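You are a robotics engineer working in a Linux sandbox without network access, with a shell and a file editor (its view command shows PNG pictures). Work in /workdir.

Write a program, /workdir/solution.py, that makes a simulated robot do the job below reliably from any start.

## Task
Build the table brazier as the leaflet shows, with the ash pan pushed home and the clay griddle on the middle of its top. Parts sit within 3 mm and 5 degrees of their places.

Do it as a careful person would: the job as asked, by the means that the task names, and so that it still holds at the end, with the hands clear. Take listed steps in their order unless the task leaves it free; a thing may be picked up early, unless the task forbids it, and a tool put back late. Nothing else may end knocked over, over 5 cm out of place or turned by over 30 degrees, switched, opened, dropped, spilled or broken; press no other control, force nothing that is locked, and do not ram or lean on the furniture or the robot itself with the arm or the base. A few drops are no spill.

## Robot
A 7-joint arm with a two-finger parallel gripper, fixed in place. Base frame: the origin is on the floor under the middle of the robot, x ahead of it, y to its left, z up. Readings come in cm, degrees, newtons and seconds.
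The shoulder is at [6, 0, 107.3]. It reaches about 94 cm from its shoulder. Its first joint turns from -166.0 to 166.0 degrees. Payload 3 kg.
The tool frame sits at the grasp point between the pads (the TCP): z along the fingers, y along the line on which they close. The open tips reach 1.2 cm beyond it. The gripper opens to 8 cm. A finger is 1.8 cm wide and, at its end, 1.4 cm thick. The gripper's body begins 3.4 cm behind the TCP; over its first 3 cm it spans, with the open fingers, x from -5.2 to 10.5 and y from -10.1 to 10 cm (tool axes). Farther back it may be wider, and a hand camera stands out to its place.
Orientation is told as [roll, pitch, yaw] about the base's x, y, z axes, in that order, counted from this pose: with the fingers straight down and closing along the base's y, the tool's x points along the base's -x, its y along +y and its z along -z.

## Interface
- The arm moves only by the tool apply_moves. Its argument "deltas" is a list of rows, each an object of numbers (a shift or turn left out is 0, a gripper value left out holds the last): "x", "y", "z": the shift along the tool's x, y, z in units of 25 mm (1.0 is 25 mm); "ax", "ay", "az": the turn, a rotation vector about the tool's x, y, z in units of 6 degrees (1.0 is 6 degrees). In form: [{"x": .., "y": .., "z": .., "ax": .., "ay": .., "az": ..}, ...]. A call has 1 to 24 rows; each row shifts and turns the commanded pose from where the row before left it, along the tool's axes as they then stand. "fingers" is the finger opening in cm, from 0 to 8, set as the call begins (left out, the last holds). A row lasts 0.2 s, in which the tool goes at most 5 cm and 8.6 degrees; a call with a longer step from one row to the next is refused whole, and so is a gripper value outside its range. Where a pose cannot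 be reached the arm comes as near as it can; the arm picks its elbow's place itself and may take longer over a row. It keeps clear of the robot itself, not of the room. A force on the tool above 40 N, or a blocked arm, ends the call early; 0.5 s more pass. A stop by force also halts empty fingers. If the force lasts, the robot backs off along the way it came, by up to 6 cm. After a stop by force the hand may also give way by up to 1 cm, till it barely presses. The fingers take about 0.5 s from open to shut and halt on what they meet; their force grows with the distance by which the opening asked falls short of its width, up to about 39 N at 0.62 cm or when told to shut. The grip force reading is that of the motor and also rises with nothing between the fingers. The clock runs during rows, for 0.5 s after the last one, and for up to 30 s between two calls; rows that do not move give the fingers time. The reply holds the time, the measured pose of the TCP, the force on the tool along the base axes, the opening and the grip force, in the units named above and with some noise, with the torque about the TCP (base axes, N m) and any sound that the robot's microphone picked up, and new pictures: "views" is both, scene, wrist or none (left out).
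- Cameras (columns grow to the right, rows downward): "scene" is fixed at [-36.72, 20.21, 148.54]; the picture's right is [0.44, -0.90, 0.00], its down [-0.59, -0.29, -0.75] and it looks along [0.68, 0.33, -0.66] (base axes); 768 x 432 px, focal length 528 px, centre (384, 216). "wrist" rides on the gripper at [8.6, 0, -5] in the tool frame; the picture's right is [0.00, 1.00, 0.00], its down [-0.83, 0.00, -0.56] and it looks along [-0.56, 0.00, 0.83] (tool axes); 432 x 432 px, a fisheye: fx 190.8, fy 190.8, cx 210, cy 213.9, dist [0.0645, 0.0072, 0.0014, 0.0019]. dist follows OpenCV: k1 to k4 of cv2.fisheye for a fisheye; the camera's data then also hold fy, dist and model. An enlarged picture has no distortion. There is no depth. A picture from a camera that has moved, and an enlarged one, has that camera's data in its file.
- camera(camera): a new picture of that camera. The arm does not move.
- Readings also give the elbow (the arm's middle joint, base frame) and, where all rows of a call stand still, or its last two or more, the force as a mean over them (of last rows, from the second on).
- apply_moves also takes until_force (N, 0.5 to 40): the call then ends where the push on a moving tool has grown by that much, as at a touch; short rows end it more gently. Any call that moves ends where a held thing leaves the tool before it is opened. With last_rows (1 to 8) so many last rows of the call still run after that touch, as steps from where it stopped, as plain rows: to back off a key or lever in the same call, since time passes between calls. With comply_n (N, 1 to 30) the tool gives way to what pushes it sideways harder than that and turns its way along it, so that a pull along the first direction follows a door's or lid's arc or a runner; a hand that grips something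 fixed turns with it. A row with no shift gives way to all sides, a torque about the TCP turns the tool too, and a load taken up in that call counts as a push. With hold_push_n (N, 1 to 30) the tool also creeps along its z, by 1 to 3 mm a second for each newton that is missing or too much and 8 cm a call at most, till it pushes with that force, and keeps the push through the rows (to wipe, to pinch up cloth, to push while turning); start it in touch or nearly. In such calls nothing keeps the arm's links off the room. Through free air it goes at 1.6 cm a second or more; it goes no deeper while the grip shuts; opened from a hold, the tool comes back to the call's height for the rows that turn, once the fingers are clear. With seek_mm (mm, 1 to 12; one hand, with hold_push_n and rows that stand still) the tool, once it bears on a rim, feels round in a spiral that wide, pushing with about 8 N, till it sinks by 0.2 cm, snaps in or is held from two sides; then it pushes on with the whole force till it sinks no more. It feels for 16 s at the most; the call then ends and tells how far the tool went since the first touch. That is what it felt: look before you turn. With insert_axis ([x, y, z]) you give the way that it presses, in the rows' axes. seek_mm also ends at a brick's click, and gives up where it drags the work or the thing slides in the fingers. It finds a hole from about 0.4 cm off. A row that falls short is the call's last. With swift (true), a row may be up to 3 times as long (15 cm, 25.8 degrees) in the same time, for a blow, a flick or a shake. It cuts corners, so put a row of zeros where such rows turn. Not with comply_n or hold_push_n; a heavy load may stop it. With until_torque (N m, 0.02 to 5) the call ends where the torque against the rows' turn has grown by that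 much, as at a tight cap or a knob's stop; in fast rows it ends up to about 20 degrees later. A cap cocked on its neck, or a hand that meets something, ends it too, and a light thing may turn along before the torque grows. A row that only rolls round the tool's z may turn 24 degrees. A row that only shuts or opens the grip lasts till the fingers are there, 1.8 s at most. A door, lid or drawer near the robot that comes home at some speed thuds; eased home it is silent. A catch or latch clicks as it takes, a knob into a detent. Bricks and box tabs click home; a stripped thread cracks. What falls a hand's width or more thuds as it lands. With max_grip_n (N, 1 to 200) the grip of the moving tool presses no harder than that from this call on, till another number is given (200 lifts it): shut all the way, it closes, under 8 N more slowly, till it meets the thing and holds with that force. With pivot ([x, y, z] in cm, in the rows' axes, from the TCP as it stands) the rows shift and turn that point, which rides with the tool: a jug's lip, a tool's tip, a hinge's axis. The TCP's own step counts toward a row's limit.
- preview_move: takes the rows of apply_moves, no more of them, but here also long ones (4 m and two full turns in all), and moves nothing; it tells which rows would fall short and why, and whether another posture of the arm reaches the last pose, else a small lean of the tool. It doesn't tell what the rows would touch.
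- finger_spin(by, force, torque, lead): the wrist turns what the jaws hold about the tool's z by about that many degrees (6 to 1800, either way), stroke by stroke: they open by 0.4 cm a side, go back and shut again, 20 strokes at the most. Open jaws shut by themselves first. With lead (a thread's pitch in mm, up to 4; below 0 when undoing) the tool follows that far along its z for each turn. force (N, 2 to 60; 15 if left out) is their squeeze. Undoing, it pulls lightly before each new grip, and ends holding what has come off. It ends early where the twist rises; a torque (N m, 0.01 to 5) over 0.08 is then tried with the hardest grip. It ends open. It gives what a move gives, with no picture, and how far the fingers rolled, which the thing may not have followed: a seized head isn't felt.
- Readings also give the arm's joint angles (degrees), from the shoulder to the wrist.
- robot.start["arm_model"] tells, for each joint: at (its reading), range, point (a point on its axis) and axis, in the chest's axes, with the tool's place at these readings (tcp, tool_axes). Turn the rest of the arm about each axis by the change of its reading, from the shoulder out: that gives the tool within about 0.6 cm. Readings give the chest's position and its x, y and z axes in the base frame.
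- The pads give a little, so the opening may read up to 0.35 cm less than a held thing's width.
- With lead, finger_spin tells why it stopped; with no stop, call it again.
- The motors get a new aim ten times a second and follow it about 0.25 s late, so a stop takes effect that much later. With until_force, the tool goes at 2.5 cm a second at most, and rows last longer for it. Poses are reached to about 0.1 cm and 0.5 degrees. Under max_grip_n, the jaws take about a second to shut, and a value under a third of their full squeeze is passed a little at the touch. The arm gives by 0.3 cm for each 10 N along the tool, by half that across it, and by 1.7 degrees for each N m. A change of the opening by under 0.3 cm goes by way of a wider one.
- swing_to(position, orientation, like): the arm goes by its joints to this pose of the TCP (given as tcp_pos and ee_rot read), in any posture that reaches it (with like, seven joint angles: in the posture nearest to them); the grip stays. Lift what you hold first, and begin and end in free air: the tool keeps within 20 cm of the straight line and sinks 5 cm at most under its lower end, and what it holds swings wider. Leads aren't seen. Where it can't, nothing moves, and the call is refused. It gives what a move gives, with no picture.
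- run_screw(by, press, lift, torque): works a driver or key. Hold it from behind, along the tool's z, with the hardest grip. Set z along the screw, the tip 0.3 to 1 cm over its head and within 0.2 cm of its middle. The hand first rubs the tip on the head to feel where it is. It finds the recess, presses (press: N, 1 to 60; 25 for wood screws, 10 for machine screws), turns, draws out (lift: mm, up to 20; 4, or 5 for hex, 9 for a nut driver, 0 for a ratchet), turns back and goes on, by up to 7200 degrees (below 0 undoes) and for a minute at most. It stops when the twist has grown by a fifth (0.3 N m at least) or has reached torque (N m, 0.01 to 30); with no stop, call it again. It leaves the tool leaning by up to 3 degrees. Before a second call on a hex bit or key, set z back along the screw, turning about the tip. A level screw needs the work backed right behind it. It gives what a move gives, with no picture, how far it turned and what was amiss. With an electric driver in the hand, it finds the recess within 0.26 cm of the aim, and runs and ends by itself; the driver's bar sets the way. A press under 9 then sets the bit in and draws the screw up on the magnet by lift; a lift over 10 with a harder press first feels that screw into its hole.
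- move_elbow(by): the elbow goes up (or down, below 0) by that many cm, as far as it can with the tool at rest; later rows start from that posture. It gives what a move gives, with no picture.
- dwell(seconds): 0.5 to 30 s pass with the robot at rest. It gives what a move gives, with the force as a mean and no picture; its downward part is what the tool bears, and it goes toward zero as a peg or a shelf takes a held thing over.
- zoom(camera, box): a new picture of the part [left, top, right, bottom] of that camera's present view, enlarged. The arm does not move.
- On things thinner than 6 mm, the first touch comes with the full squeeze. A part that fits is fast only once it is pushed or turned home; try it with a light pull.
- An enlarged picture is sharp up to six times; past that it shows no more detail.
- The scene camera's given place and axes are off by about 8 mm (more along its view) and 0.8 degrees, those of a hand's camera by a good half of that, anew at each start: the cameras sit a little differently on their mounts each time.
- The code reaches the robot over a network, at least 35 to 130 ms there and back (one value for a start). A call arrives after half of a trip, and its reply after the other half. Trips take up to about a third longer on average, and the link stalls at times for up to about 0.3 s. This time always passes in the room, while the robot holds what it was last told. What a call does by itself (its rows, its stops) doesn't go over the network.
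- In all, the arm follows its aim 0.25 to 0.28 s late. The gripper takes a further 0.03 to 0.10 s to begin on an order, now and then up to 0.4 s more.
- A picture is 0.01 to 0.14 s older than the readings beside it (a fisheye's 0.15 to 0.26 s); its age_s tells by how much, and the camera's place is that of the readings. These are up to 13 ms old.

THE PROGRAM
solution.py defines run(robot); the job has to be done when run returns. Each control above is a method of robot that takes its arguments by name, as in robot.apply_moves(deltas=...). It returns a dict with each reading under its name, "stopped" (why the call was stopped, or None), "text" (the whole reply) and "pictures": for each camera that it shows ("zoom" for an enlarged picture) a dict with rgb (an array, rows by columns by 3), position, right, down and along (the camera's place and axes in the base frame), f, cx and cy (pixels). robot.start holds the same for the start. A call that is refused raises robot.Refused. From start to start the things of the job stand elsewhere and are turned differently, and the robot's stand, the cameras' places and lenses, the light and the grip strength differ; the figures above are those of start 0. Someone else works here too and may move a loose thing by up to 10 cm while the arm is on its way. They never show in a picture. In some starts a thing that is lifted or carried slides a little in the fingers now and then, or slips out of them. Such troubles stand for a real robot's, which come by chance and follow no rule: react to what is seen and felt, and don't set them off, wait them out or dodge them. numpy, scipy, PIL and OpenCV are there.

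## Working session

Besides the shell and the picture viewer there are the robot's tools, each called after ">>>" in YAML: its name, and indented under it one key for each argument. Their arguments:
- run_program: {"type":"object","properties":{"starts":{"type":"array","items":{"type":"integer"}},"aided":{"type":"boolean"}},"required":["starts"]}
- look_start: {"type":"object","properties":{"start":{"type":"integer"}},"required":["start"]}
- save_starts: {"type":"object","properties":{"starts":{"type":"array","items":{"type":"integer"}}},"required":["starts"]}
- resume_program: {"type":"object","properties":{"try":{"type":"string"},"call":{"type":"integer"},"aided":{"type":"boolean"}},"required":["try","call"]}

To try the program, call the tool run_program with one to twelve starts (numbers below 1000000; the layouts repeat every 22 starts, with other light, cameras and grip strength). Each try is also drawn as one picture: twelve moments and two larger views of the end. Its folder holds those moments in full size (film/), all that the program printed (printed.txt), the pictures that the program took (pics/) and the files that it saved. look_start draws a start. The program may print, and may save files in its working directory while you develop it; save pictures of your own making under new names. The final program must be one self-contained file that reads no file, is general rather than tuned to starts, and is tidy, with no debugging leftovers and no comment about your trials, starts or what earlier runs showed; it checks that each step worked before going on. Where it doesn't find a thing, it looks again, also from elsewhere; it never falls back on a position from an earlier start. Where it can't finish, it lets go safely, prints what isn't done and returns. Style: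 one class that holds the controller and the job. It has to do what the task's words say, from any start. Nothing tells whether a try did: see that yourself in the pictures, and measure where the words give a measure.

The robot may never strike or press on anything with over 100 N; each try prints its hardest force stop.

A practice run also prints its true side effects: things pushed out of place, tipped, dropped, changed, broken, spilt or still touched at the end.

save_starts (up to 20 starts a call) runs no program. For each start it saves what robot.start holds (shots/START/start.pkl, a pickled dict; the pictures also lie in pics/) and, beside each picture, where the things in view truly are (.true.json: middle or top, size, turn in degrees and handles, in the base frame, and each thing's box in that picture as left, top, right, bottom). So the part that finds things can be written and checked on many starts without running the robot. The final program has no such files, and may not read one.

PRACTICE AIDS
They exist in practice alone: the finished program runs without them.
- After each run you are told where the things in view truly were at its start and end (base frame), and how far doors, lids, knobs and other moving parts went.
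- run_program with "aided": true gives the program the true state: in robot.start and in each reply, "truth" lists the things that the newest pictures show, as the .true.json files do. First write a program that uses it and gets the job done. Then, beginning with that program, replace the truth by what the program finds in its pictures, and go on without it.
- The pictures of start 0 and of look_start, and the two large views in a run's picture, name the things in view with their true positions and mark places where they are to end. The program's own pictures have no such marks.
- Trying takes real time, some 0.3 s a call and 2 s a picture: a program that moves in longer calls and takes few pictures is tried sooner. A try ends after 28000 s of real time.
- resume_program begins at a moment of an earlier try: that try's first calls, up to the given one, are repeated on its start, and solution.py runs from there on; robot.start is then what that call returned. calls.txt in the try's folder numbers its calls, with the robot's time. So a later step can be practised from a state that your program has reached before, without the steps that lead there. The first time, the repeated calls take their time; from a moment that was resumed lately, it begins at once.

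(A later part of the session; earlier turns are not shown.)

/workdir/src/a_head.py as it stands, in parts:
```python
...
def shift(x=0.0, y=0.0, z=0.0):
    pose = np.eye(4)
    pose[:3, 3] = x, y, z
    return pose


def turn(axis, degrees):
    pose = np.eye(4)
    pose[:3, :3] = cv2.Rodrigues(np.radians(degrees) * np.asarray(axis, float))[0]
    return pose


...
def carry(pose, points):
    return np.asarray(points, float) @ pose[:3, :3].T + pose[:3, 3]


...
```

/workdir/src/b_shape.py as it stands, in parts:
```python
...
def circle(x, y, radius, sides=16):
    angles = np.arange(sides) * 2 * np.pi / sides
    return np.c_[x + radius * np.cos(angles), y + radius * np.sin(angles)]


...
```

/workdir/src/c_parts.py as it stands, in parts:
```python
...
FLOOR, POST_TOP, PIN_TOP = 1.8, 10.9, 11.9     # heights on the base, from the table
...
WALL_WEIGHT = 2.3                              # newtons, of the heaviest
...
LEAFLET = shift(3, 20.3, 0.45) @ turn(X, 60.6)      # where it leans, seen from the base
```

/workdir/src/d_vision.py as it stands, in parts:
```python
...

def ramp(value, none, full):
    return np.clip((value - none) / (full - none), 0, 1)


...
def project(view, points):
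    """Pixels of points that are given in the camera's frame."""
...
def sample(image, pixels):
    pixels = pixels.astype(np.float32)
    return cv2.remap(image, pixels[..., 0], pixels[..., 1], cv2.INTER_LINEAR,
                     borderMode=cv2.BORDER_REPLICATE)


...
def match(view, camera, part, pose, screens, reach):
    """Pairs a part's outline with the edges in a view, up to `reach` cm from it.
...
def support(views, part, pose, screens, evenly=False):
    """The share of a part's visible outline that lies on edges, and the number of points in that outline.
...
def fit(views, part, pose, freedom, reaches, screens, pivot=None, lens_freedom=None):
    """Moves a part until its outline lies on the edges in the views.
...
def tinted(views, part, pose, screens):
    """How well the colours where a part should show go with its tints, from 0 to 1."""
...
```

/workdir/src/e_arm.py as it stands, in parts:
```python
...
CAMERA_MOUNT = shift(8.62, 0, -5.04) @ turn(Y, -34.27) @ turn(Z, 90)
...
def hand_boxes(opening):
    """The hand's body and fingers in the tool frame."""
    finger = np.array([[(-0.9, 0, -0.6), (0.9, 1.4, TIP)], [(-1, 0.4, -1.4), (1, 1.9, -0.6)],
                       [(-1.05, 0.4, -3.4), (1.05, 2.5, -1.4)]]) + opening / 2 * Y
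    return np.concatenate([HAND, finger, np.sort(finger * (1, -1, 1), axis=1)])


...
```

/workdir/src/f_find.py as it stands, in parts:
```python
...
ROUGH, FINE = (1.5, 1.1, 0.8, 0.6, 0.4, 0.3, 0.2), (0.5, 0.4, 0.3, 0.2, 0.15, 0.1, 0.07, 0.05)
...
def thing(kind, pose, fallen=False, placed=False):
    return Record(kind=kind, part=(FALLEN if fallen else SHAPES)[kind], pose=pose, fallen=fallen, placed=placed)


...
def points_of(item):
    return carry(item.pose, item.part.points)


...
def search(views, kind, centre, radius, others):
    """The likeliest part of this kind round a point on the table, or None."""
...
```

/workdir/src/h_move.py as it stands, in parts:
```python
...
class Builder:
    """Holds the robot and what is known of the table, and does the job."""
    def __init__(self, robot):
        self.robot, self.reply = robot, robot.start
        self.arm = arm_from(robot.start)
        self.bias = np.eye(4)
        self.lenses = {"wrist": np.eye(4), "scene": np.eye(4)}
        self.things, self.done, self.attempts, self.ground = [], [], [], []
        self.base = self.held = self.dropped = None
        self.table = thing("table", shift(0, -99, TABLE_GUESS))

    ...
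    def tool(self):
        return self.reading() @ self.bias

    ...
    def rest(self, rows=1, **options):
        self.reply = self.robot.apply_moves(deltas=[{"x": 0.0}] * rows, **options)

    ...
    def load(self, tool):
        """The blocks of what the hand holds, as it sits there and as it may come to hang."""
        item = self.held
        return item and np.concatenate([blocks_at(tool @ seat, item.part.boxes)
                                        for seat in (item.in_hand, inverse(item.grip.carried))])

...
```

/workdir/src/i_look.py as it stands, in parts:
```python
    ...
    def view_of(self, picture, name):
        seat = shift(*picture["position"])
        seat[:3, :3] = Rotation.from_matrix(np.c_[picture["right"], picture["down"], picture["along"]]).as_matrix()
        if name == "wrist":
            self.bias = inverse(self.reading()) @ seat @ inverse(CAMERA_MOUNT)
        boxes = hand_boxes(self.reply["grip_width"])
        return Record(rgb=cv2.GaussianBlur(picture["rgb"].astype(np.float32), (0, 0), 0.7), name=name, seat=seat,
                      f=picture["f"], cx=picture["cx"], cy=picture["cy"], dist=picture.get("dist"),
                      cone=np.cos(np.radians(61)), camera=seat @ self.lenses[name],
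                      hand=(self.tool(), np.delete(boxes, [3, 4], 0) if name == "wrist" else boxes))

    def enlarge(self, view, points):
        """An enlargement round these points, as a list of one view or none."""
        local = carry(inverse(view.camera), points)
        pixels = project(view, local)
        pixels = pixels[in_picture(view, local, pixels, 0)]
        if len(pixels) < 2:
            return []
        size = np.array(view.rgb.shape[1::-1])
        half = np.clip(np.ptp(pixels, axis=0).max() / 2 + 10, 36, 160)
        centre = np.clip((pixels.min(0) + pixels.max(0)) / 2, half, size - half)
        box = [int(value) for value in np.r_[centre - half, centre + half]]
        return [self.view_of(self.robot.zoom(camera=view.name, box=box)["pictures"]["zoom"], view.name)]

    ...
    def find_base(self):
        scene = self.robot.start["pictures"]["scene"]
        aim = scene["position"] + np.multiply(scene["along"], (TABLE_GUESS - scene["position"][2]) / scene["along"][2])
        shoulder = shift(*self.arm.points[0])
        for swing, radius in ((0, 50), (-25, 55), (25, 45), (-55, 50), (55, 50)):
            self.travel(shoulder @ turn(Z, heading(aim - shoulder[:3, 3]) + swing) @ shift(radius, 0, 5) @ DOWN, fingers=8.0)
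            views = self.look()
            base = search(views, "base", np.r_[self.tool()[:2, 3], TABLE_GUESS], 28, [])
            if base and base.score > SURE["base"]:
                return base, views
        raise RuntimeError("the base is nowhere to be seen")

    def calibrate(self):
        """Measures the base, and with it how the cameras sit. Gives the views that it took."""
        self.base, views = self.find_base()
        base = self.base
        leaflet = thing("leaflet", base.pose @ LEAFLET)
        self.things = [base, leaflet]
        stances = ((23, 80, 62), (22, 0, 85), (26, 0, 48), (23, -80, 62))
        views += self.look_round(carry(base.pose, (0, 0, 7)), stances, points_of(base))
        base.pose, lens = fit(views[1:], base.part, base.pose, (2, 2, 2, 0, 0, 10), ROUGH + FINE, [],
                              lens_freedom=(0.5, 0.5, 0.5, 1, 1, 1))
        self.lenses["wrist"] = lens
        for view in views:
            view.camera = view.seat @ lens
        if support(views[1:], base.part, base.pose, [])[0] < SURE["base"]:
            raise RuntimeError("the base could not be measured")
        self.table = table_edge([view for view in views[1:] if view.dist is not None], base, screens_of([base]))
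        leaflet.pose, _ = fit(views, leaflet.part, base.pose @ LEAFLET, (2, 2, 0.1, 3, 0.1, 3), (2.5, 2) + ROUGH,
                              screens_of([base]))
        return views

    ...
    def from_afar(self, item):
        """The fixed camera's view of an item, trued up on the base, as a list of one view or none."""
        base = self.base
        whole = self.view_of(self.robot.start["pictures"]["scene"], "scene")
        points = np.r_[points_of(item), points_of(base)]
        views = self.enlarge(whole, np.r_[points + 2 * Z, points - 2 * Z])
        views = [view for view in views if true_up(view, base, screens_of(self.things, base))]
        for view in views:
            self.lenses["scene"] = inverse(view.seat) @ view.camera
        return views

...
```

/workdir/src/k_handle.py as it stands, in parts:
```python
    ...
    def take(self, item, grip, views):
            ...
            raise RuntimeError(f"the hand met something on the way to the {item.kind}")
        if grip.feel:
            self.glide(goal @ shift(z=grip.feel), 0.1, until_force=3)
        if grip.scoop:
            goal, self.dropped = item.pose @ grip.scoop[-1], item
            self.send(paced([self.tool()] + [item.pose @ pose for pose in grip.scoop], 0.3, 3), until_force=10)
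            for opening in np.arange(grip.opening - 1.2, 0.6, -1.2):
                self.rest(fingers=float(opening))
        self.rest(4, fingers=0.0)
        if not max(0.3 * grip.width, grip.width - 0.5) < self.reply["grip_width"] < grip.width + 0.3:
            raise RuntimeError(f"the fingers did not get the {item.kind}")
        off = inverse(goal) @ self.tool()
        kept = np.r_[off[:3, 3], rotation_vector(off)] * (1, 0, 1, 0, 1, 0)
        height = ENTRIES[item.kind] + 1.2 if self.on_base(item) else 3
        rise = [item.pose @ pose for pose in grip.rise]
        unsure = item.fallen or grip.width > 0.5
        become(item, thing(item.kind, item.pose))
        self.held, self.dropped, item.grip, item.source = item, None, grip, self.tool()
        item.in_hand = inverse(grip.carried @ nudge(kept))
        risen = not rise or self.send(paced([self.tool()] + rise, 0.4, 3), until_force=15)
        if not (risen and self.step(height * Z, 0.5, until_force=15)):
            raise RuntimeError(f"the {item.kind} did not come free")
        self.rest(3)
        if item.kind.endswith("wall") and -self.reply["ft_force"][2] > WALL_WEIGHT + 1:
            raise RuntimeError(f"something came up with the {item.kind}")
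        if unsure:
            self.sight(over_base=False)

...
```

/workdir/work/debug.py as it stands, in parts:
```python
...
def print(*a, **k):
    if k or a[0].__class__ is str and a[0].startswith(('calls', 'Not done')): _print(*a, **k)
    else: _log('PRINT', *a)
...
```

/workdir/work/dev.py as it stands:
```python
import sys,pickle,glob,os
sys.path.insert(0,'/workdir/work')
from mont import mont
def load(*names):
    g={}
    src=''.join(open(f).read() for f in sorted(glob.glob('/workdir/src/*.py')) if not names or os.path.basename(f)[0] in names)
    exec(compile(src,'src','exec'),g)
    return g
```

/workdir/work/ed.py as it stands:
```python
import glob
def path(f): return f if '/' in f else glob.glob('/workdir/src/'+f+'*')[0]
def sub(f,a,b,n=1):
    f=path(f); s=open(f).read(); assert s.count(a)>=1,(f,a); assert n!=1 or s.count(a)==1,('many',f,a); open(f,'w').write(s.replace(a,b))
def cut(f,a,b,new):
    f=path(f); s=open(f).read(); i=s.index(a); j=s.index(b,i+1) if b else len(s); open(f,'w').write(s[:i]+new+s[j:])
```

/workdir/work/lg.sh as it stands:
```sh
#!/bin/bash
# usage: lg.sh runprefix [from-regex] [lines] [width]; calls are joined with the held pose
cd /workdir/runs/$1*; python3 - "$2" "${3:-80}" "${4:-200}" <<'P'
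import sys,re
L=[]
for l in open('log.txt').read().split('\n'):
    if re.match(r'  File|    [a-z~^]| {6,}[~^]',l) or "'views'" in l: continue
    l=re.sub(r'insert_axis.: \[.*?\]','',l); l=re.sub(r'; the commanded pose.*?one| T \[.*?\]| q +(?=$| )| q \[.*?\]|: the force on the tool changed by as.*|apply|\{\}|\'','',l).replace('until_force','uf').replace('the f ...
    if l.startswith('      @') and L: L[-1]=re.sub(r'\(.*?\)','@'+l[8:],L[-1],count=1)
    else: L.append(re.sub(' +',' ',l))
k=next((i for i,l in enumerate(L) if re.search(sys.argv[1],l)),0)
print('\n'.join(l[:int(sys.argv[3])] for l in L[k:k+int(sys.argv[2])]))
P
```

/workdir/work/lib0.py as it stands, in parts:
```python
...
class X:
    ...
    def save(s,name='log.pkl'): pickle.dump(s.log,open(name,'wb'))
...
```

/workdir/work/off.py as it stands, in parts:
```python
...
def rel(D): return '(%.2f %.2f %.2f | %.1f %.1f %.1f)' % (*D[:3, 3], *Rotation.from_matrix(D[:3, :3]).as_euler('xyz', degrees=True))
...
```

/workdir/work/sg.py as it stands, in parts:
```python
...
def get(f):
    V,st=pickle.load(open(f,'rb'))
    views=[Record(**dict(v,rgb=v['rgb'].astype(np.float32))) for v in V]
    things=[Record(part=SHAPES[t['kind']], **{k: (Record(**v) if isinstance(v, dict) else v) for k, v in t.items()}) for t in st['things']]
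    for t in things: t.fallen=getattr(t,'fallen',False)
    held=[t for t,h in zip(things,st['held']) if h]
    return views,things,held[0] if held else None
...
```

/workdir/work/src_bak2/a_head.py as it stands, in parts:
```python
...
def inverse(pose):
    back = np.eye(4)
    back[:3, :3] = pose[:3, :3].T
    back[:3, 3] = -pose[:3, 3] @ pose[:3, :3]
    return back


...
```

```bash
cd /workdir/work; cat > b1.py <<'E'
from off import *
import json,os
def views_of(run,names):
    out=[];w=None
    for n in names:
        j=json.load(open(f'/workdir/runs/{run}/pics/{n}.json')); rgb=cv2.imread(f'/workdir/runs/{run}/pics/{n}.png')[...,::-1]
        seat=shift(*j['position']); seat[:3,:3]=Rotation.from_matrix(np.c_[j['right'],j['down'],j['along']]).as_matrix()
        out.append(Record(rgb=cv2.GaussianBlur(rgb.astype(np.float32),(0,0),0.7),name='wrist',seat=seat,f=j['f'],cx=j['cx'],cy=j['cy'],dist=j.get('dist'),cone=np.cos(np.radians(61)),camera=seat.copy(),hand=(seat@inverse(CAMERA_MOUNT),np.delete(hand_boxes(8),[3,4],0))))
    return out
def overlay(v,things):
    im=np.clip(v.rgb[...,::-1],0,255).astype(np.uint8).copy(); im=cv2.resize(im,None,fx=1.5,fy=1.5,interpolation=cv2.INTER_CUBIC)
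    for o in things:
        m=match(v,v.camera,o.part,o.pose,[],0.1)
        hit=(m.clear>0.12)&(np.abs(m.offsets)<np.maximum(1.1,0.06*m.scale))
        for p,h in zip(m.pixels,hit): cv2.circle(im,tuple(np.round(((p+.5)*1.5-.5)*8).astype(int)),8,(0,255,0) if h else (255,0,255),-1,cv2.LINE_AA,3)
    return im
def cal(run,show=False):
    names=[os.path.basename(f)[:-4] for f in sorted(glob.glob(f'/workdir/runs/{run}/pics/*.png'))][2:11]
    V=views_of(run,names); tool=V[0].hand[0]
    base=search(V[:1],'base',np.r_[tool[:2,3],74],28,[]); s0=base.score; p0=base.pose
    base.pose,lens=fit(V[1:],base.part,base.pose,(2,2,2,0,0,10),ROUGH+FINE,[],lens_freedom=(0.5,0.5,0.5,1,1,1))
    for v in V: v.camera=v.seat@lens
    print(run,'%.2f'%s0,rel(base.pose),'%.2f'%support(V[1:],base.part,base.pose,[])[0],['%.2f'%support([v],base.part,base.pose,[])[0] for v in V[1:]],'tint %.2f'%tinted(V[1:],base.part,base.pose,[]),flush=True)
    if show: cv2.imwrite('m1.png',np.hstack([cv2.resize(overlay(v,[base]),(600,600)) for v in V[2:7:2]]))
    return V,base
if __name__=='__main__':
    for r in sys.argv[1:]:
        for d in sorted(glob.glob('/workdir/runs/'+r+'*')): cal(d.split('/')[-1],'516' in d)
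E
python3 b1.py 062
```

```text
062_start512 0.91 (33.55 45.45 73.98 | 0.0 -0.0 0.2) 0.88 ['0.90', '0.82', '0.93', '0.94', '0.86', '0.91', '0.83', '0.87'] tint 1.00
062_start513 0.81 (28.40 45.47 73.99 | 0.0 0.0 0.1) 0.84 ['0.75', '0.89', '0.83', '0.91', '0.79', '0.84', '0.82', '0.89'] tint 1.00
062_start514 0.74 (28.57 45.53 74.03 | -0.0 0.0 -0.1) 0.88 ['0.88', '0.82', '0.91', '0.94', '0.85', '0.85', '0.91', '0.88'] tint 1.00
062_start515 0.90 (23.43 50.48 74.01 | -0.0 -0.0 -0.0) 0.89 ['0.89', '0.86', '0.90', '0.94', '0.87', '0.86', '0.94', '0.87'] tint 0.99
062_start516 0.64 (48.79 22.54 74.02 | -0.0 -0.0 -45.0) 0.56 ['0.64', '0.61', '0.57', '0.68', '0.43', '0.46', '0.53', '0.53'] tint 0.73
062_start517 0.78 (33.55 45.43 73.98 | 0.0 -0.0 0.1) 0.86 ['0.83', '0.88', '0.88', '0.93', '0.88', '0.85', '0.78', '0.81'] tint 0.93
062_start518 0.79 (23.45 45.47 73.99 | 0.0 -0.0 -0.1) 0.88 ['0.89', '0.82', '0.92', '0.94', '0.86', '0.89', '0.89', '0.86'] tint 1.00
062_start519 0.83 (28.57 50.57 73.99 | 0.0 -0.0 0.2) 0.89 ['0.82', '0.85', '0.95', '0.94', '0.85', '0.89', '0.90', '0.90'] tint 0.99
062_start520 0.85 (33.44 45.52 74.04 | 0.0 0.0 0.0) 0.85 ['0.73', '0.80', '0.93', '0.91', '0.80', '0.87', '0.84', '0.90'] tint 1.00
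062_start521 0.83 (52.41 26.24 74.01 | 0.0 0.0 -45.0) 0.83 ['0.89', '0.78', '0.86', '0.92', '0.84', '0.84', '0.80', '0.68'] tint 0.93
062_start522 0.88 (52.29 26.09 73.99 | -0.0 0.0 -45.1) 0.89 ['0.86', '0.89', '0.91', '0.88', '0.86', '0.92', '0.89', '0.90'] tint 1.00
062_start523 0.85 (28.52 50.40 74.05 | 0.0 -0.0 -0.0) 0.87 ['0.82', '0.88', '0.88', '0.93', '0.81', '0.89', '0.85', '0.89'] tint 1.00
```

View /workdir/work/m1.png

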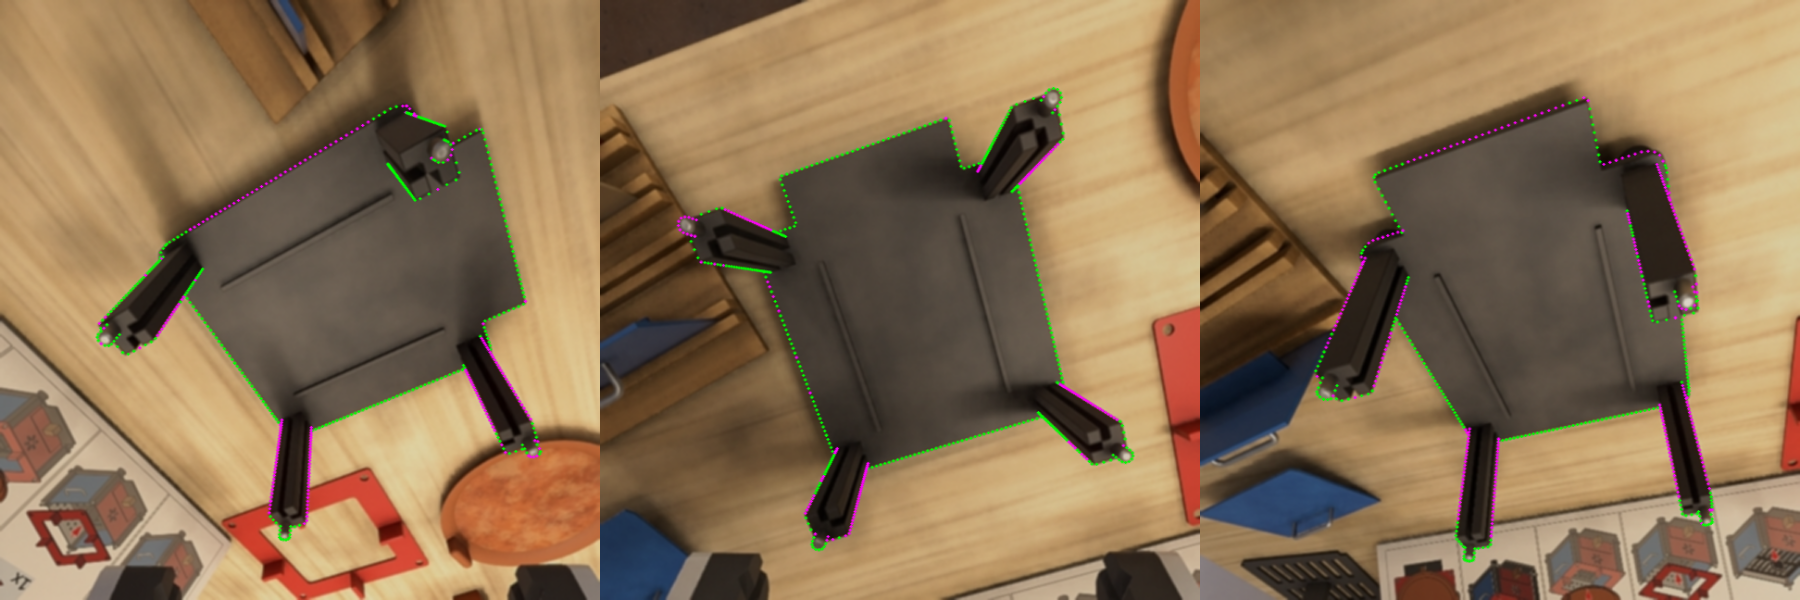

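```bash
cd /workdir/work; cat > b2.py <<'E'
from b1 import *
def chroma(px):
    l=np.log(px+6.0); return np.median(l[:,0]-l[:,1]),np.median(l[:,1]-l[:,2]),np.median(px.mean(1))
rows=[]
for d in sorted(sum([glob.glob('/workdir/runs/'+r+'*') for r in ('034','035','041','059','062')],[])):
    run=d.split('/')[-1]
    names=[os.path.basename(f)[:-4] for f in sorted(glob.glob(d+'/pics/*.png'))][2:11]
    V=views_of(run,names)
    m=re.search(r'CAL \((\S+) (\S+) (\S+) \| \S+ \S+ (\S+)\)',open(d+'/log.txt').read())
    P=shift(*map(float,m.groups()[:3]))@turn(Z,float(m[4])) if m else shift(48.79,22.54,74)@turn(Z,-45)
    plate=carry(P,[(x,y,1.8) for x in np.arange(-3,3.1,.5) for y in np.arange(-4,4.1,.5)])
    post=carry(P,[(x,y,z) for x in (6.6,-6.6) for y in (6.6,-6.6) for z in np.arange(5,10,.3)])
    f=lambda pts,vs: chroma(np.concatenate([sample(v.rgb,project(v,carry(inverse(v.camera),pts))[None])[0] for v in vs]))
    W=[v for v in V if v.dist is not None]; Zm=[v for v in V if v.dist is None]
    hand=chroma(W[0].rgb[380:420,150:280].reshape(-1,3))
    rows.append([int(run[-3:]),*f(plate,W[:1]),*f(plate,W[1:]),*f(plate,Zm),*f(post,Zm),*hand])
R=np.array(rows); np.save('cast.npy',R); np.set_printoptions(suppress=True,linewidth=170,precision=2)
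o=np.argsort(R[:,5]); print('start | plate first | plate wide | plate zoom | post zoom | hand'); print(R[o[[0,1,2,3,10,20,30,40,-6,-5,-4,-3,-2,-1]]])
print(R[:,1:].mean(0)); print(R[:,1:].std(0)); print(np.corrcoef(R[:,4],R[:,13])[0,1],np.corrcoef(R[:,5],R[:,14])[0,1])
E
python3 b2.py
```

```text
start | plate first | plate wide | plate zoom | post zoom | hand
[[102.    -0.02  -0.09 106.28  -0.02  -0.1  101.44  -0.02  -0.1  101.21   0.04  -0.04  45.02   0.02  -0.04 182.13]
 [111.     0.03  -0.04 100.98   0.03  -0.04  88.49   0.03  -0.04  91.59   0.1    0.04  45.12   0.06   0.   174.37]
 [510.    -0.01  -0.01 112.62  -0.02  -0.04 108.56  -0.02  -0.04 111.97   0.05   0.02  49.9    0.04   0.07 159.54]
 [514.    -0.    -0.04 115.16  -0.    -0.04  95.6   -0.    -0.03 102.14   0.08   0.04  59.67   0.03  -0.   173.16]
 [523.     0.02  -0.01  99.75   0.02  -0.01  96.24   0.02  -0.01 100.49   0.08   0.06  58.43   0.02   0.02 219.08]
 [403.     0.05   0.02  90.02   0.05   0.02  90.74   0.05   0.01  96.39   0.12   0.08  44.13   0.08   0.03 171.42]
 [400.     0.05   0.03 116.24   0.05   0.03  90.97   0.05   0.03  92.15   0.12   0.08  45.95   0.08   0.05 200.64]
 [406.     0.09   0.04  81.23   0.1    0.05  70.42   0.1    0.05  73.71   0.16   0.12  34.65   0.1    0.05 172.87]
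 [106.     0.06   0.08  92.88   0.06   0.07  88.87   0.06   0.07  86.94   0.12   0.1   47.52   0.08   0.08 176.98]
 [521.     0.11   0.08  98.13   0.11   0.08  83.25   0.11   0.08  84.97   0.18   0.12  41.39   0.13   0.09 147.91]
 [502.     0.06   0.08  88.74   0.06   0.08  88.03   0.06   0.08  85.73   0.13   0.14  44.81   0.09   0.1  184.05]
 [504.     0.07   0.09  63.6    0.08   0.08  66.78   0.08   0.08  67.76   0.13   0.13  38.62   0.1    0.09 144.54]
 [103.     0.11   0.08  95.93   0.11   0.08  83.02   0.11   0.08  92.42   0.19   0.15  46.42   0.12   0.08 161.57]
 [516.     0.11   0.13 104.81   0.12   0.14  80.03   0.12   0.14  76.26   0.22   0.22  32.44   0.12   0.13 130.87]]
[  0.05   0.02 101.8    0.06   0.02  91.27   0.06   0.02  92.54   0.12   0.08  46.33   0.08   0.05 176.88]
[ 0.03  0.04 13.09  0.03  0.04  9.13  0.03  0.04 10.12  0.04  0.04  5.51  0.03  0.04 23.48]
0.8679788652074425 0.7562660065551858
```

```bash
cd /workdir/work; cat > b3.py <<'E'
from b1 import *
def chroma(px):
    l=np.log(px+6.0); return np.median(l[:,0]-l[:,1]),np.median(l[:,1]-l[:,2]),np.median(px.mean(1))
rows=[]
for d in sorted(sum([glob.glob('/workdir/runs/'+r+'*') for r in ('034','035','041','059','062')],[])):
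    run=d.split('/')[-1]
    V=views_of(run,['000_scene','000_wrist']); L=open(d+'/log.txt').read()
    m=re.search(r'CAL \((\S+) (\S+) (\S+) \| \S+ \S+ (\S+)\)',L)
    P=shift(*map(float,m.groups()[:3]))@turn(Z,float(m[4])) if m else shift(48.79,22.54,74)@turn(Z,-45)
    plate=carry(P,[(x,y,1.8) for x in np.arange(-4,4.1,.5) for y in np.arange(-4,4.1,.5)])
    f=lambda pts,vs: chroma(np.concatenate([sample(v.rgb,project(v,carry(inverse(v.camera),pts))[None])[0] for v in vs]))
    S=[len(re.findall(r"'\d\.\d\d/\d+'",l)) for l in L.split('\n') if l.startswith('SIGHT')]
    rows.append([int(run[-3:]),*f(plate,V[:1]),*chroma(V[1].rgb[380:420,150:280].reshape(-1,3)),S.count(2),S.count(3)])
R=np.array(rows); C=np.load('cast.npy'); np.set_printoptions(suppress=True,linewidth=170,precision=2)
o=np.argsort(R[:,2]); print(R[o[[0,1,2,3,10,20,30,40,-6,-5,-4,-3,-2,-1]]])
print(R[:,1:].mean(0)); print(R[:,1:].std(0)); print(np.corrcoef(C[:,4],R[:,4])[0,1],np.corrcoef(C[:,5],R[:,5])[0,1], np.corrcoef(C[:,5],R[:,2])[0,1]); print(R[R[:,7]>0])
E
python3 b3.py
```

```text
[[102.     0.03  -0.06  88.02   0.03  -0.02 159.21   0.     4.  ]
 [511.    -0.    -0.05  91.93   0.12   0.05 169.8    0.     8.  ]
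 [514.    -0.01  -0.04  82.79   0.04   0.01 185.01   0.     1.  ]
 [509.     0.02  -0.02  65.16   0.05  -0.01 163.6    0.     9.  ]
 [522.     0.09   0.    60.84   0.08   0.07 155.1    0.     8.  ]
 [408.     0.08   0.02  62.42   0.11   0.08 160.2    0.     8.  ]
 [401.     0.03   0.04  73.74   0.1    0.13 135.76   0.    11.  ]
 [520.     0.1    0.06  72.32   0.07   0.04 193.11   0.     8.  ]
 [508.     0.11   0.07  82.3    0.1    0.1  174.58   0.     8.  ]
 [506.     0.1    0.07  71.52   0.05   0.05 184.41   1.     8.  ]
 [517.     0.12   0.08  82.48   0.14   0.12 159.     0.     8.  ]
 [400.     0.13   0.08  59.77   0.08   0.05 163.92   5.     4.  ]
 [103.     0.1    0.08  85.09   0.15   0.12 150.85   0.     5.  ]
 [521.     0.12   0.1   65.17   0.14   0.11 131.88   0.     8.  ]]
[  0.07   0.03  75.64   0.09   0.07 167.82   0.33   7.48]
[ 0.04  0.03 10.7   0.03  0.04 23.18  1.1   3.24]
0.867530800461531 0.7844605432479345 0.7627132699634372
[[100.     0.03   0.01  65.04   0.08   0.06 151.88   2.     4.  ]
 [104.     0.09  -0.    76.96   0.09   0.04 171.16   1.     7.  ]
 [106.     0.03  -0.    80.45   0.1    0.14 154.05   6.     0.  ]
 [115.     0.1    0.01  79.3    0.09   0.06 131.56   1.    12.  ]
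 [400.     0.13   0.08  59.77   0.08   0.05 163.92   5.     4.  ]
 [500.     0.05   0.04  76.12   0.05   0.03 168.25   1.     4.  ]
 [506.     0.1    0.07  71.52   0.05   0.05 184.41   1.     8.  ]]
```

```bash
cd /workdir/work; python3 - <<'E'
from ed import *
sub('h','''        self.lenses = {"wrist": np.eye(4), "scene": np.eye(4)}
''','''        self.lenses = {"wrist": np.eye(4), "scene": np.eye(4)}
        self.gains = {"wrist": np.ones(3), "scene": np.ones(3)}
''')
sub('i','''        return Record(rgb=cv2.GaussianBlur(picture["rgb"].astype(np.float32), (0, 0), 0.7), name=name, seat=seat,
                      f=picture["f"], cx=picture["cx"], cy=picture["cy"], dist=picture.get("dist"),
''','''        rgb = cv2.GaussianBlur((picture["rgb"] * self.gains[name]).astype(np.float32), (0, 0), 0.7)
        return Record(rgb=rgb, name=name, seat=seat, f=picture["f"], cx=picture["cx"], cy=picture["cy"], dist=picture.get("dist"),
''')
sub('i','''    def enlarge(self, view, points):''','''    def first_view(self, name):
        return self.view_of(self.robot.start["pictures"][name], name)

    def balance(self, view, patch):
        """Takes out a camera's colour cast by a grey patch, whose pose is given."""
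        points = carry(inverse(view.camera) @ patch, list(product(np.linspace(-1, 1, 9), np.linspace(-4, 4, 17), [0])))
        logs = np.median(np.log(sample(view.rgb, project(view, points)[None])[0] + 6), 0)
        self.gains[view.name] *= np.exp(np.clip(NEUTRAL - logs + logs[1], -0.15, 0.15))

    def enlarge(self, view, points):''')
sub('i','''        shoulder = shift(*self.arm.points[0])
''','''        shoulder, first = shift(*self.arm.points[0]), self.first_view("wrist")
        self.balance(first, first.seat @ inverse(CAMERA_MOUNT) @ shift(2.3, 0, -5) @ turn(Y, 90))      # the hand's own body
''')
sub('i','''        base = self.base
        leaflet = thing("leaflet", base.pose @ LEAFLET)
''','''        base = self.base
        for view in views[0], self.first_view("scene"):
            self.balance(view, base.pose @ shift(z=FLOOR))
        leaflet = thing("leaflet", base.pose @ LEAFLET)
''')
sub('i','''        whole = self.view_of(self.robot.start["pictures"]["scene"], "scene")
        points = np.r_[points_of(item), points_of(base)]
        views = self.enlarge(whole, np.r_[points + 2 * Z, points - 2 * Z])''','''        points = np.r_[points_of(item), points_of(base)]
        views = self.enlarge(self.first_view("scene"), np.r_[points + 2 * Z, points - 2 * Z])''')
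sub('d','''def ramp(value''','''NEUTRAL = np.array([0.06, 0, -0.02])           # the logarithms of red, green and blue in what counts as grey


def ramp(value''')
E
cat > b4.py <<'E'
from b1 import *
def pic(run,n):
    j=json.load(open(f'/workdir/runs/{run}/pics/{n}.json')); j['rgb']=cv2.imread(f'/workdir/runs/{run}/pics/{n}.png')[...,::-1]; return j
for run in sys.argv[1:]:
    names=[os.path.basename(f)[:-4] for f in sorted(glob.glob(f'/workdir/runs/{run}/pics/*.png'))][2:11]
    b=Builder(Record(start=dict(START,pictures={k:pic(run,'000_'+k) for k in('wrist','scene')})))
    first=b.first_view('wrist'); b.balance(first,first.seat @ inverse(CAMERA_MOUNT) @ shift(2.3, 0, -5) @ turn(Y, 90)); g0=b.gains['wrist'].copy()
    V=[b.view_of(pic(run,names[0]),'wrist')]
    base=search(V[:1],'base',np.r_[V[0].hand[0][:2,3],74],28,[]); s0=base.score
    for v in V[0],b.first_view('scene'): b.balance(v,base.pose@shift(z=FLOOR))
    V+=[b.view_of(pic(run,n),'wrist') for n in names[1:]]
    base.pose,lens=fit(V[1:],base.part,base.pose,(2,2,2,0,0,10),ROUGH+FINE,[],lens_freedom=(0.5,0.5,0.5,1,1,1))
    for v in V: v.camera=v.seat@lens
    print(run,g0.round(2),b.gains['wrist'].round(2),b.gains['scene'].round(2),'%.2f'%s0,rel(base.pose),'%.2f'%support(V[1:],base.part,base.pose,[])[0],flush=True)
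E
python3 b4.py 062_start516 034_start102 034_start103 062_start521 062_start512 041_start400 059_start511 034_start106
```

```text
062_start516 [0.9  1.   1.16] [0.94 1.   1.13] [0.95 1.   1.05] 0.84 (48.79 22.55 74.02 | -0.0 -0.0 -45.0) 0.81
034_start102 [1.03 1.   0.95] [1.08 1.   0.89] [1.03 1.   0.93] 0.74 (33.51 45.43 74.03 | 0.0 -0.0 -0.1) 0.91
034_start103 [0.92 1.   1.1 ] [0.95 1.   1.07] [0.97 1.   1.05] 0.76 (52.27 26.13 74.00 | -0.0 0.0 -44.9) 0.86
062_start521 [0.91 1.   1.1 ] [0.95 1.   1.06] [0.94 1.   1.09] 0.84 (52.41 26.24 74.01 | 0.0 0.0 -45.0) 0.87
062_start512 [1.   1.   1.03] [1.03 1.   1.01] [1.02 1.   1.01] 0.91 (33.55 45.45 73.98 | 0.0 -0.0 0.2) 0.88
041_start400 [0.97 1.   1.03] [1.01 1.   1.01] [0.94 1.   1.06] 0.82 (23.44 45.52 74.02 | 0.0 -0.0 0.1) 0.86
059_start511 [0.94 1.   1.03] [1.   1.   0.94] [1.07 1.   0.94] 0.90 (52.22 26.18 74.01 | 0.0 -0.0 -45.1) 0.92
034_start106 [0.95 1.   1.12] [1.   1.   1.07] [1.04 1.   0.98] 0.86 (33.45 55.50 73.99 | -0.0 -0.0 0.1) 0.87
```

```bash
cd /workdir/work; ./lg.sh 062_start521 'RAISE in take the pot frame' 42 190 | grep -v '^ BASE'
```

```text
RAISE in take the pot frame is no longer where it was
PRINT the pot frame is no longer where it was
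 #230 t522.8 5 {uf: 10, fingers: 5.67} (-29.10 11.80 11.75 | 0.0 -0.0 -89.8) F [0.2, 0.4, -0.3] w 5.68 0.1
ROUND call 230
 #231 t528.5 24 (-23.55 9.57 11.76 | 3.6 9.7 83.3) F [-0.5, 0.6, 0.3] w 5.68 0.1 
 #232 t531.1 10 (-20.23 12.21 13.91 | -0.3 9.7 7.3) F [-0.3, 0.1, 0.3] w 5.68 0.0 
REMEASURE pot frame True (-27.48 11.50 0.05 | -0.0 0.0 94.2) change (-0.38 4.95 -0.00 | -0.0 -0.0 4.0) d037_re_pot_frame
 #235 t535.0 4 (-28.30 11.45 14.04 | 0.2 -4.9 11.8) F [0.5, 0.5, -0.3] w 5.68 0.0
REMEASURE pot frame True (-27.49 11.49 0.04 | -0.0 0.0 94.1) change (-0.01 0.01 -0.01 | 0.0 -0.0 -0.0) d038_re_pot_frame
TAKE pot frame (-6.50 0.00 1.65 | 0.0 -0.0 -90.0) open 4.16 scoop 0 short 0.0
 #238 t540.4 4 {fingers: 4.16} (-26.99 4.67 7.88 | -0.3 -0.2 4.1) F [-0.3, -0.5, -0.7] w 4.17 0.1
REMEASURE pot frame True (-27.49 11.49 0.04 | -0.0 0.0 94.1) change (-0.00 -0.00 -0.01 | 0.0 -0.0 0.0) d039_re_pot_frame
 #241 t543.9 3 {uf: 6} (-26.92 4.98 4.27 | 0.1 -0.2 4.2) F [-0.3, 0.1, -0.1] w 4.17 0.1
 #242 t546.0 7 {uf: 5} (-26.97 4.92 1.54 | 0.1 -0.1 4.1) F [0.4, -0.5, -0.4] w 4.17 0.0 
 #243 t546.8 4 {fingers: 0.0} (-26.96 4.91 1.64 | -0.0 -0.1 4.1) F [-0.07, -0.36, 1.66] w 2.4 35.3 STOP 1: the force on the tool passed its limit at 40 N (the readings are from after the sto
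 #244 t549.0 7 {uf: 15} @(-27.50 11.35 3.05 | -0.1 -0.0 94.1) F [0.4, -0.2, -3.8] w 2.54 11.9 
 #245 t550.3 3 (-26.96 4.81 4.65 | 0.2 -0.2 4.1) F [-0.38, -0.05, -4.02] w 2.54 12.6
SIGHT pot frame base (0.00 0.00 0.00 | 0.0 0.0 -0.0) item (-27.40 11.14 1.80 | -0.0 7.5 94.1) from grip (0.02 0.04 0.34 | 7.7 0.1 -0.0) [0.89/393] d040_sight_pot_frame
 #247 t557.2 19 (0.11 -6.23 15.44 | 8.0 -0.2 -0.2) F [-0.5, 0.8, 1.1] w 2.25 0.0 STOP 19: the force on the tool passed its limit at 40 N (the readings are from after the stop) 
RAISE in travel the arm was stopped on its way (STOP 19: the force on the tool passed its limit at 40 N (the readings are from after the stop))
PRINT the arm was stopped on its way (STOP 19: the force on the tool passed its limit at 40 N (the readings are from after the stop))
 #248 t558.0 1 {uf: 15} @(0.11 0.42 13.47 | -0.1 -0.3 90.0) F [0.02, -0.19, 0.38] w 2.24 0.0
 #249 t562.6 19 (-26.87 4.92 5.49 | 0.2 0.1 3.9) F [0.6, 0.0, -0.4] w 2.24 0.0 
 #250 t563.5 1 {uf: 6} @(-27.44 11.27 2.88 | 0.3 7.5 94.0) F [-0.7, -1.0, 0.3] w 2.24 0.1
 #251 t565.6 7 {uf: 4} @(-27.63 11.24 0.77 | 0.3 7.6 94.0) F [-1.4, 0.8, -0.3] w 2.24 0.1 
 #252 t567.0 3 {fingers: 4.16} (-27.19 4.93 3.65 | 0.2 0.1 3.9) F [0.06, 0.0, -0.13] w 4.15 0.1
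 #253 t570.0 5 {uf: 10} (-27.03 4.82 9.53 | 0.2 0.1 3.9) F [0.2, 0.4, 1.0] w 4.15 0.1
AGAIN call 253
 #254 t573.5 14 (-28.70 15.49 23.36 | -0.2 19.9 102.3) F [0.3, -0.4, 0.6] w 4.15 0.1 
 #256 t577.3 11 (-30.92 9.19 23.38 | -0.0 -5.0 31.8) F [0.2, 0.3, 0.4] w 4.15 0.1 
 #258 t582.7 19 (-23.78 10.62 23.23 | 0.3 -4.9 172.1) F [0.0, -0.1, 0.3] w 4.15 0.1 
REMEASURE griddle True (-20.04 -6.74 0.07 | 0.0 0.0 -159.8) change (0.02 -0.07 -0.00 | -0.0 0.0 -0.3) d041_re_griddle
FOUND pot frame 0.88 (0.26 0.56 11.79 | 0.1 0.3 -0.2) fallen False placed True d042_again
ROUND call 259
 #260 t599.5 24 (2.21 0.36 25.58 | 0.7 9.7 -11.8) F [0.0, 0.4, -0.4] w 4.15 0.1 
 #261 t600.4 1 (2.63 -0.07 25.69 | 0.1 10.0 -15.8) F [-0.2, -0.4, -0.1] w 4.15 0.0
REMEASURE pot frame True (-0.06 0.62 11.92 | 0.0 0.1 -0.2) change (-0.32 0.06 0.13 | -0.1 -0.3 0.1) d043_re_pot_frame
 #264 t604.3 10 (-3.07 -2.53 25.33 | -0.1 -19.9 44.7) F [-0.9, -1.0, 0.0] w 4.15 0.0 
REMEASURE pot frame True (-0.05 0.67 11.92 | -0.0 0.1 0.2) change (0.01 0.05 0.00 | -0.1 0.1 0.4) d044_re_pot_frame
```

```bash
cd /workdir/work; python3 - <<'E'
from ed import *
sub('k','''        self.rest(4, fingers=0.0)
''','''        self.rest(4, fingers=0.0)
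        if self.reply["stopped"]:      # a jolt has halted the fingers
            self.rest(4, fingers=0.0)
''')
E
./lg.sh 062_start515 'INSTALL handle wall' 42 170 | grep -v '^ BASE'
```

```text
INSTALL handle wall call 45 cpu 46
ROUND call 45
 #46 t110.2 7 (15.34 -6.65 17.86 | -0.2 -20.2 53.4) F [0.0, 0.8, -0.6] w 1.36 0.2 
REMEASURE handle wall True (17.75 -3.24 0.81 | 1.4 -0.0 0.8) change (-0.05 0.02 -0.00 | 0.3 -0.0 0.5) d006_re_handle_wall
REMEASURE handle wall True (15.72 5.00 2.30 | 105.0 0.1 157.0) change (0.03 -0.07 0.14 | -0.9 -0.2 -0.1) d007_re_handle_wall
TAKE handle wall (0.00 -0.00 8.30 | 0.0 -0.0 180.0) open 1.3 scoop 0 short 0.0
 #49 t118.8 18 {fingers: 1.3} (17.76 -3.28 14.96 | -1.6 -0.0 -179.0) F [0.0, -0.4, -0.5] w 1.36 0.0 
REMEASURE handle wall True (17.77 -3.17 0.80 | 1.6 -0.0 0.5) change (0.02 0.06 -0.01 | 0.2 0.0 -0.3) d008_re_handle_wall
 #52 t121.9 3 {uf: 6} (17.89 -3.35 11.63 | -1.7 -0.0 -179.2) F [0.0, 0.2, 0.2] w 1.36 0.1
 #53 t124.2 7 {uf: 5} (17.86 -3.49 9.17 | -1.7 -0.1 -179.2) F [0.4, 0.3, 0.4] w 1.36 0.1 
 #54 t125.8 4 {fingers: 0.0} (17.82 -3.50 9.19 | -1.8 -0.0 -179.3) F [-0.54, 0.89, 0.46] w 0.25 30.3
 #55 t127.8 7 {uf: 15} @(17.76 -3.22 3.77 | 1.5 -0.0 0.8) F [0.6, -0.2, -2.0] w 0.25 30.4 
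 #56 t129.0 3 (17.82 -3.47 12.13 | -1.6 -0.1 -179.2) F [-0.18, -0.18, -2.16] w 0.25 30.3
RAISE in take something came up with the handle wall
PRINT something came up with the handle wall
 #57 t130.3 3 (17.84 -3.56 13.21 | -1.6 -0.1 -179.2) F [0.4, 0.3, -3.5] w 0.25 30.2
 #58 t131.2 1 {uf: 6} @(17.80 -3.22 4.74 | 1.5 0.1 0.8) F [-1.0, 0.4, -2.6] w 0.25 30.1
 #59 t135.0 17 {uf: 4} @(17.82 -3.28 0.81 | 1.5 0.1 0.8) F [-1.3, 0.8, -3.1] w 0.25 30.4 STOP 16
 #60 t136.4 3 {fingers: 1.3} (17.84 -3.62 9.20 | -1.6 -0.1 -179.7) F [-0.04, -0.04, -0.3] w 1.34 0.1
 #61 t139.3 5 {uf: 10} (17.90 -3.64 14.90 | -1.6 -0.1 -179.7) F [-0.2, -0.7, 0.1] w 1.34 0.0
AGAIN call 61
 #62 t143.6 18 (20.34 -0.01 23.33 | -0.2 19.7 53.3) F [0.3, -0.5, -0.1] w 1.34 0.0 
 #64 t147.4 11 (14.10 -2.02 23.12 | 0.0 -4.9 -16.7) F [-0.3, -0.1, 0.5] w 1.34 0.1 
 #66 t152.8 19 (20.11 -6.57 23.26 | -0.1 -5.1 123.6) F [0.1, 0.0, -1.3] w 1.34 0.1 
REMEASURE draught wall True (17.84 -14.23 0.82 | 0.4 -0.0 0.6) change (-0.06 0.07 -0.00 | -0.1 -0.0 -0.1) d009_re_draught_wall
REMEASURE handle wall True (15.67 4.91 2.31 | 105.4 -0.2 157.0) change (-0.01 -0.03 -0.11 | 0.5 0.2 0.3) d010_re_handle_wall
REMEASURE rack True (17.81 -8.36 0.02 | 0.0 0.0 0.8) change (-0.01 -0.15 -0.00 | 0.0 -0.0 0.2) d011_re_rack
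REMEASURE ash pan True (35.61 -9.12 0.02 | 0.0 0.0 9.7) change (-0.08 0.04 -0.00 | -0.0 0.0 -0.4) d012_re_ash_pan
FOUND handle wall 0.80 (17.87 -3.44 0.82 | 0.8 -0.0 0.7) fallen False placed False d013_again
ROUND call 67
 #68 t168.8 10 (15.33 -6.72 17.74 | 0.4 -20.1 53.0) F [0.8, -0.6, 0.0] w 1.34 0.1 
REMEASURE handle wall True (17.83 -3.38 0.82 | 1.1 -0.0 1.1) change (-0.04 0.06 -0.00 | 0.3 -0.0 0.4) d014_re_handle_wall
REMEASURE handle wall True (15.73 5.02 2.33 | 105.0 0.1 157.0) change (-0.01 0.04 0.11 | -0.5 -0.1 -0.2) d015_re_handle_wall
TAKE handle wall (0.05 -0.00 8.44 | 0.0 -10.0 180.0) open 1.3 scoop 0 short 0.0
 #71 t177.3 18 {fingers: 1.3} (17.94 -3.68 15.30 | -1.2 -9.8 -178.7) F [-0.2, -0.6, 0.2] w 1.34 0.1 
REMEASURE handle wall True (17.85 -3.29 0.82 | 1.4 0.0 0.8) change (0.02 0.09 -0.01 | 0.4 0.0 -0.3) d016_re_handle_wall
 #74 t180.5 3 {uf: 6} (18.08 -3.45 11.70 | -1.2 -9.9 -178.8) F [0.0, -0.9, 0.7] w 1.34 0.1
 #75 t182.5 7 {uf: 5} (17.98 -3.58 9.26 | -1.2 -9.9 -178.8) F [-0.1, 0.4, 1.0] w 1.34 0.1 
 #76 t184.1 4 {fingers: 0.0} (17.92 -3.54 9.26 | -1.3 -9.9 -178.9) F [0.32, 0.28, 0.01] w 0.2 30.0
 #77 t185.9 6 {uf: 15} @(17.86 -3.37 3.90 | 1.1 -0.0 1.0) F [0.0, 0.3, -2.5] w 0.2 29.9
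 #78 t187.1 3 (17.93 -3.58 12.33 | -1.2 -9.9 -178.8) F [0.02, -0.4, -2.0] w 0.2 30.3
```

```bash
cd /workdir/work; python3 - <<'E'
from ed import *
sub('k','''-self.reply["ft_force"][2] > WALL_WEIGHT + 1''','''-self.reply.get("mean force", self.reply["ft_force"])[2] > WALL_WEIGHT + 1''')
E
./lg.sh 062_start514 'INSTALL handle wall' 400 150 | grep 'REMEASURE handle\|TAKE\|RAISE\|SLIDE\|FOUND' | cut -c1-125 | head -40; ls ../runs/062_start514/*.jpg | head -12 | xargs -n1 basename | tr '\n' ' '
```

```text
REMEASURE handle wall True (24.35 4.78 1.98 | 91.4 -3.9 -111.4) change (-0.01 0.09 0.07 | 0.2 0.1 -0.5) d006_re_handle_wall
REMEASURE handle wall True (9.81 11.35 1.80 | 90.8 3.0 87.3) change (-0.00 0.08 -0.06 | 0.6 0.1 0.9) d007_re_handle_wall
TAKE handle wall (-0.00 1.90 7.24 | -0.0 60.6 90.0) open 6.800000000000001 scoop 61 short 0.0
REMEASURE handle wall True (24.37 4.77 2.00 | 91.5 -3.9 -111.4) change (0.01 0.01 -0.02 | 0.1 -0.1 0.0) d008_re_handle_wall
RAISE in take the handle wall slipped out of the fingers
REMEASURE handle wall True (9.72 11.75 1.63 | 90.0 3.7 85.9) change (0.29 -0.16 -0.02 | -0.6 -1.8 -0.6) d010_re_handle_wall
FOUND handle wall 0.87 (24.12 4.72 1.92 | 91.1 -2.8 -112.6) fallen False placed False d014_again
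REMEASURE handle wall True (24.11 4.81 2.04 | 91.7 -3.7 -112.6) change (-0.08 0.12 0.05 | 0.6 0.0 0.9) d015_re_handle_wall
REMEASURE handle wall True (9.69 11.71 1.76 | 90.2 2.7 85.9) change (-0.05 0.12 -0.03 | 0.1 -0.0 1.0) d016_re_handle_wall
SLIDE handle wall (18.39 6.97 4.96 | 0.0 5.0 135.0) [ 1.4 -1.4 -0. ] 
REMEASURE handle wall True (24.14 4.82 2.01 | 91.6 -3.7 -112.6) change (-0.02 -0.03 -0.02 | -0.0 0.0 -0.0) d017_re_handle_wal
REMEASURE handle wall True (25.24 3.82 2.03 | 91.5 -3.9 -113.1) change (-0.08 0.03 0.21 | -0.1 -0.5 0.2) d018_re_handle_wall
REMEASURE handle wall False (9.69 11.71 1.76 | 90.2 2.7 85.9) change (0.00 0.00 0.00 | -0.0 0.0 0.0) d019_re_handle_wall
TAKE handle wall (-0.00 1.70 7.08 | -0.0 60.0 90.0) open 6.800000000000001 scoop 46 short 0.0
REMEASURE handle wall True (25.24 3.79 2.02 | 91.5 -3.9 -113.1) change (0.02 -0.01 -0.01 | -0.0 -0.1 0.1) d020_re_handle_wall
RAISE in take something came up with the handle wall
REMEASURE handle wall False (9.69 11.70 1.77 | 90.2 2.7 85.9) change (0.00 0.00 0.00 | -0.0 0.0 0.0) d022_re_handle_wall
FOUND handle wall 0.86 (25.56 3.69 1.93 | 90.9 -3.0 -113.4) fallen False placed False d026_again
REMEASURE handle wall True (25.57 3.78 2.02 | 91.4 -3.6 -113.5) change (-0.08 0.09 0.02 | 0.6 -0.1 0.6) d027_re_handle_wall
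REMEASURE handle wall True (11.02 11.17 1.60 | 89.8 3.3 84.6) change (-0.42 -0.18 1.37 | -0.3 -1.3 -0.6) d028_re_handle_wall
TAKE handle wall (-0.00 1.90 7.24 | -0.0 60.6 90.0) open 6.800000000000001 scoop 61 short 0.0
REMEASURE handle wall True (25.55 3.77 2.06 | 91.4 -4.1 -113.6) change (0.02 0.04 0.01 | -0.0 -0.1 0.4) d029_re_handle_wall
RAISE in take the handle wall slipped out of the fingers
REMEASURE handle wall True (10.94 10.97 1.95 | 91.7 5.6 82.1) change (-0.25 0.33 -0.05 | 2.2 -2.5 -2.4) d031_re_handle_wall
FOUND handle wall 0.83 (24.87 2.97 1.95 | 90.0 -5.5 -116.3) fallen False placed False d035_again
REMEASURE handle wall True (24.86 3.06 2.02 | 90.4 -6.1 -116.4) change (-0.08 0.08 0.05 | 0.4 -0.1 0.6) d036_re_handle_wall
REMEASURE handle wall True (10.92 10.99 2.08 | 92.7 5.1 82.2) change (0.01 0.14 -0.03 | 1.0 0.1 0.6) d037_re_handle_wall
SLIDE handle wall (19.63 6.25 5.09 | -0.0 -5.0 0.0) [ 1.9 -0.5 -0. ] 
REMEASURE handle wall True (24.87 3.03 1.97 | 90.2 -6.1 -116.4) change (0.02 -0.05 -0.02 | -0.2 -0.0 0.0) d038_re_handle_wall
REMEASURE handle wall True (26.38 2.99 2.01 | 90.4 -6.4 -114.4) change (-0.10 0.05 0.39 | 0.4 2.1 0.2) d039_re_handle_wall
REMEASURE handle wall False (10.92 10.99 2.08 | 92.7 5.1 82.2) change (-0.00 0.00 0.00 | 0.0 0.0 -0.0) d040_re_handle_wall
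TAKE handle wall (-0.00 1.70 7.08 | -0.0 60.0 90.0) open 6.800000000000001 scoop 46 short 0.0
REMEASURE handle wall True (26.37 2.98 2.02 | 90.3 -6.4 -114.4) change (0.01 0.01 0.01 | -0.0 0.0 -0.0) d041_re_handle_wall
RAISE in take something came up with the handle wall
REMEASURE handle wall False (10.94 10.96 2.10 | 92.7 5.1 82.1) change (-0.00 0.00 0.00 | 0.0 0.0 -0.0) d043_re_handle_wall
FOUND handle wall 0.79 (27.49 3.05 1.92 | 89.9 -5.3 -113.0) fallen False placed False d047_again
REMEASURE handle wall True (13.11 10.32 2.15 | 93.0 5.6 85.4) change (-0.34 0.13 2.24 | -0.0 3.2 -0.7) d048_re_handle_wall
REMEASURE handle wall True (27.46 3.13 1.95 | 89.2 -6.2 -113.1) change (-0.06 0.04 0.06 | -0.7 -0.1 0.9) d049_re_handle_wall
SLIDE handle wall (19.98 9.90 4.83 | -0.0 0.0 0.0) [-4. 0. 0.] 
REMEASURE handle wall True (13.08 10.32 2.11 | 92.3 6.2 85.3) change (0.01 -0.04 -0.03 | -0.7 -0.1 -0.6) d050_re_handle_wall
d001_spot.jpg d002_re_pierced_wall.jpg d003_re_pierced_wall.jpg d004_sight_pierced_wall.jpg d005_re_pierced_wall.jpg d006_re_handle_wall.jpg d007_re_handle_wall.jpg d008_re_handle_wall.jpg d009_re_draught_wall.jpg d010_re_handle_wall.jpg d011_re_rack.jpg d012_re_grate.jpg 
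```

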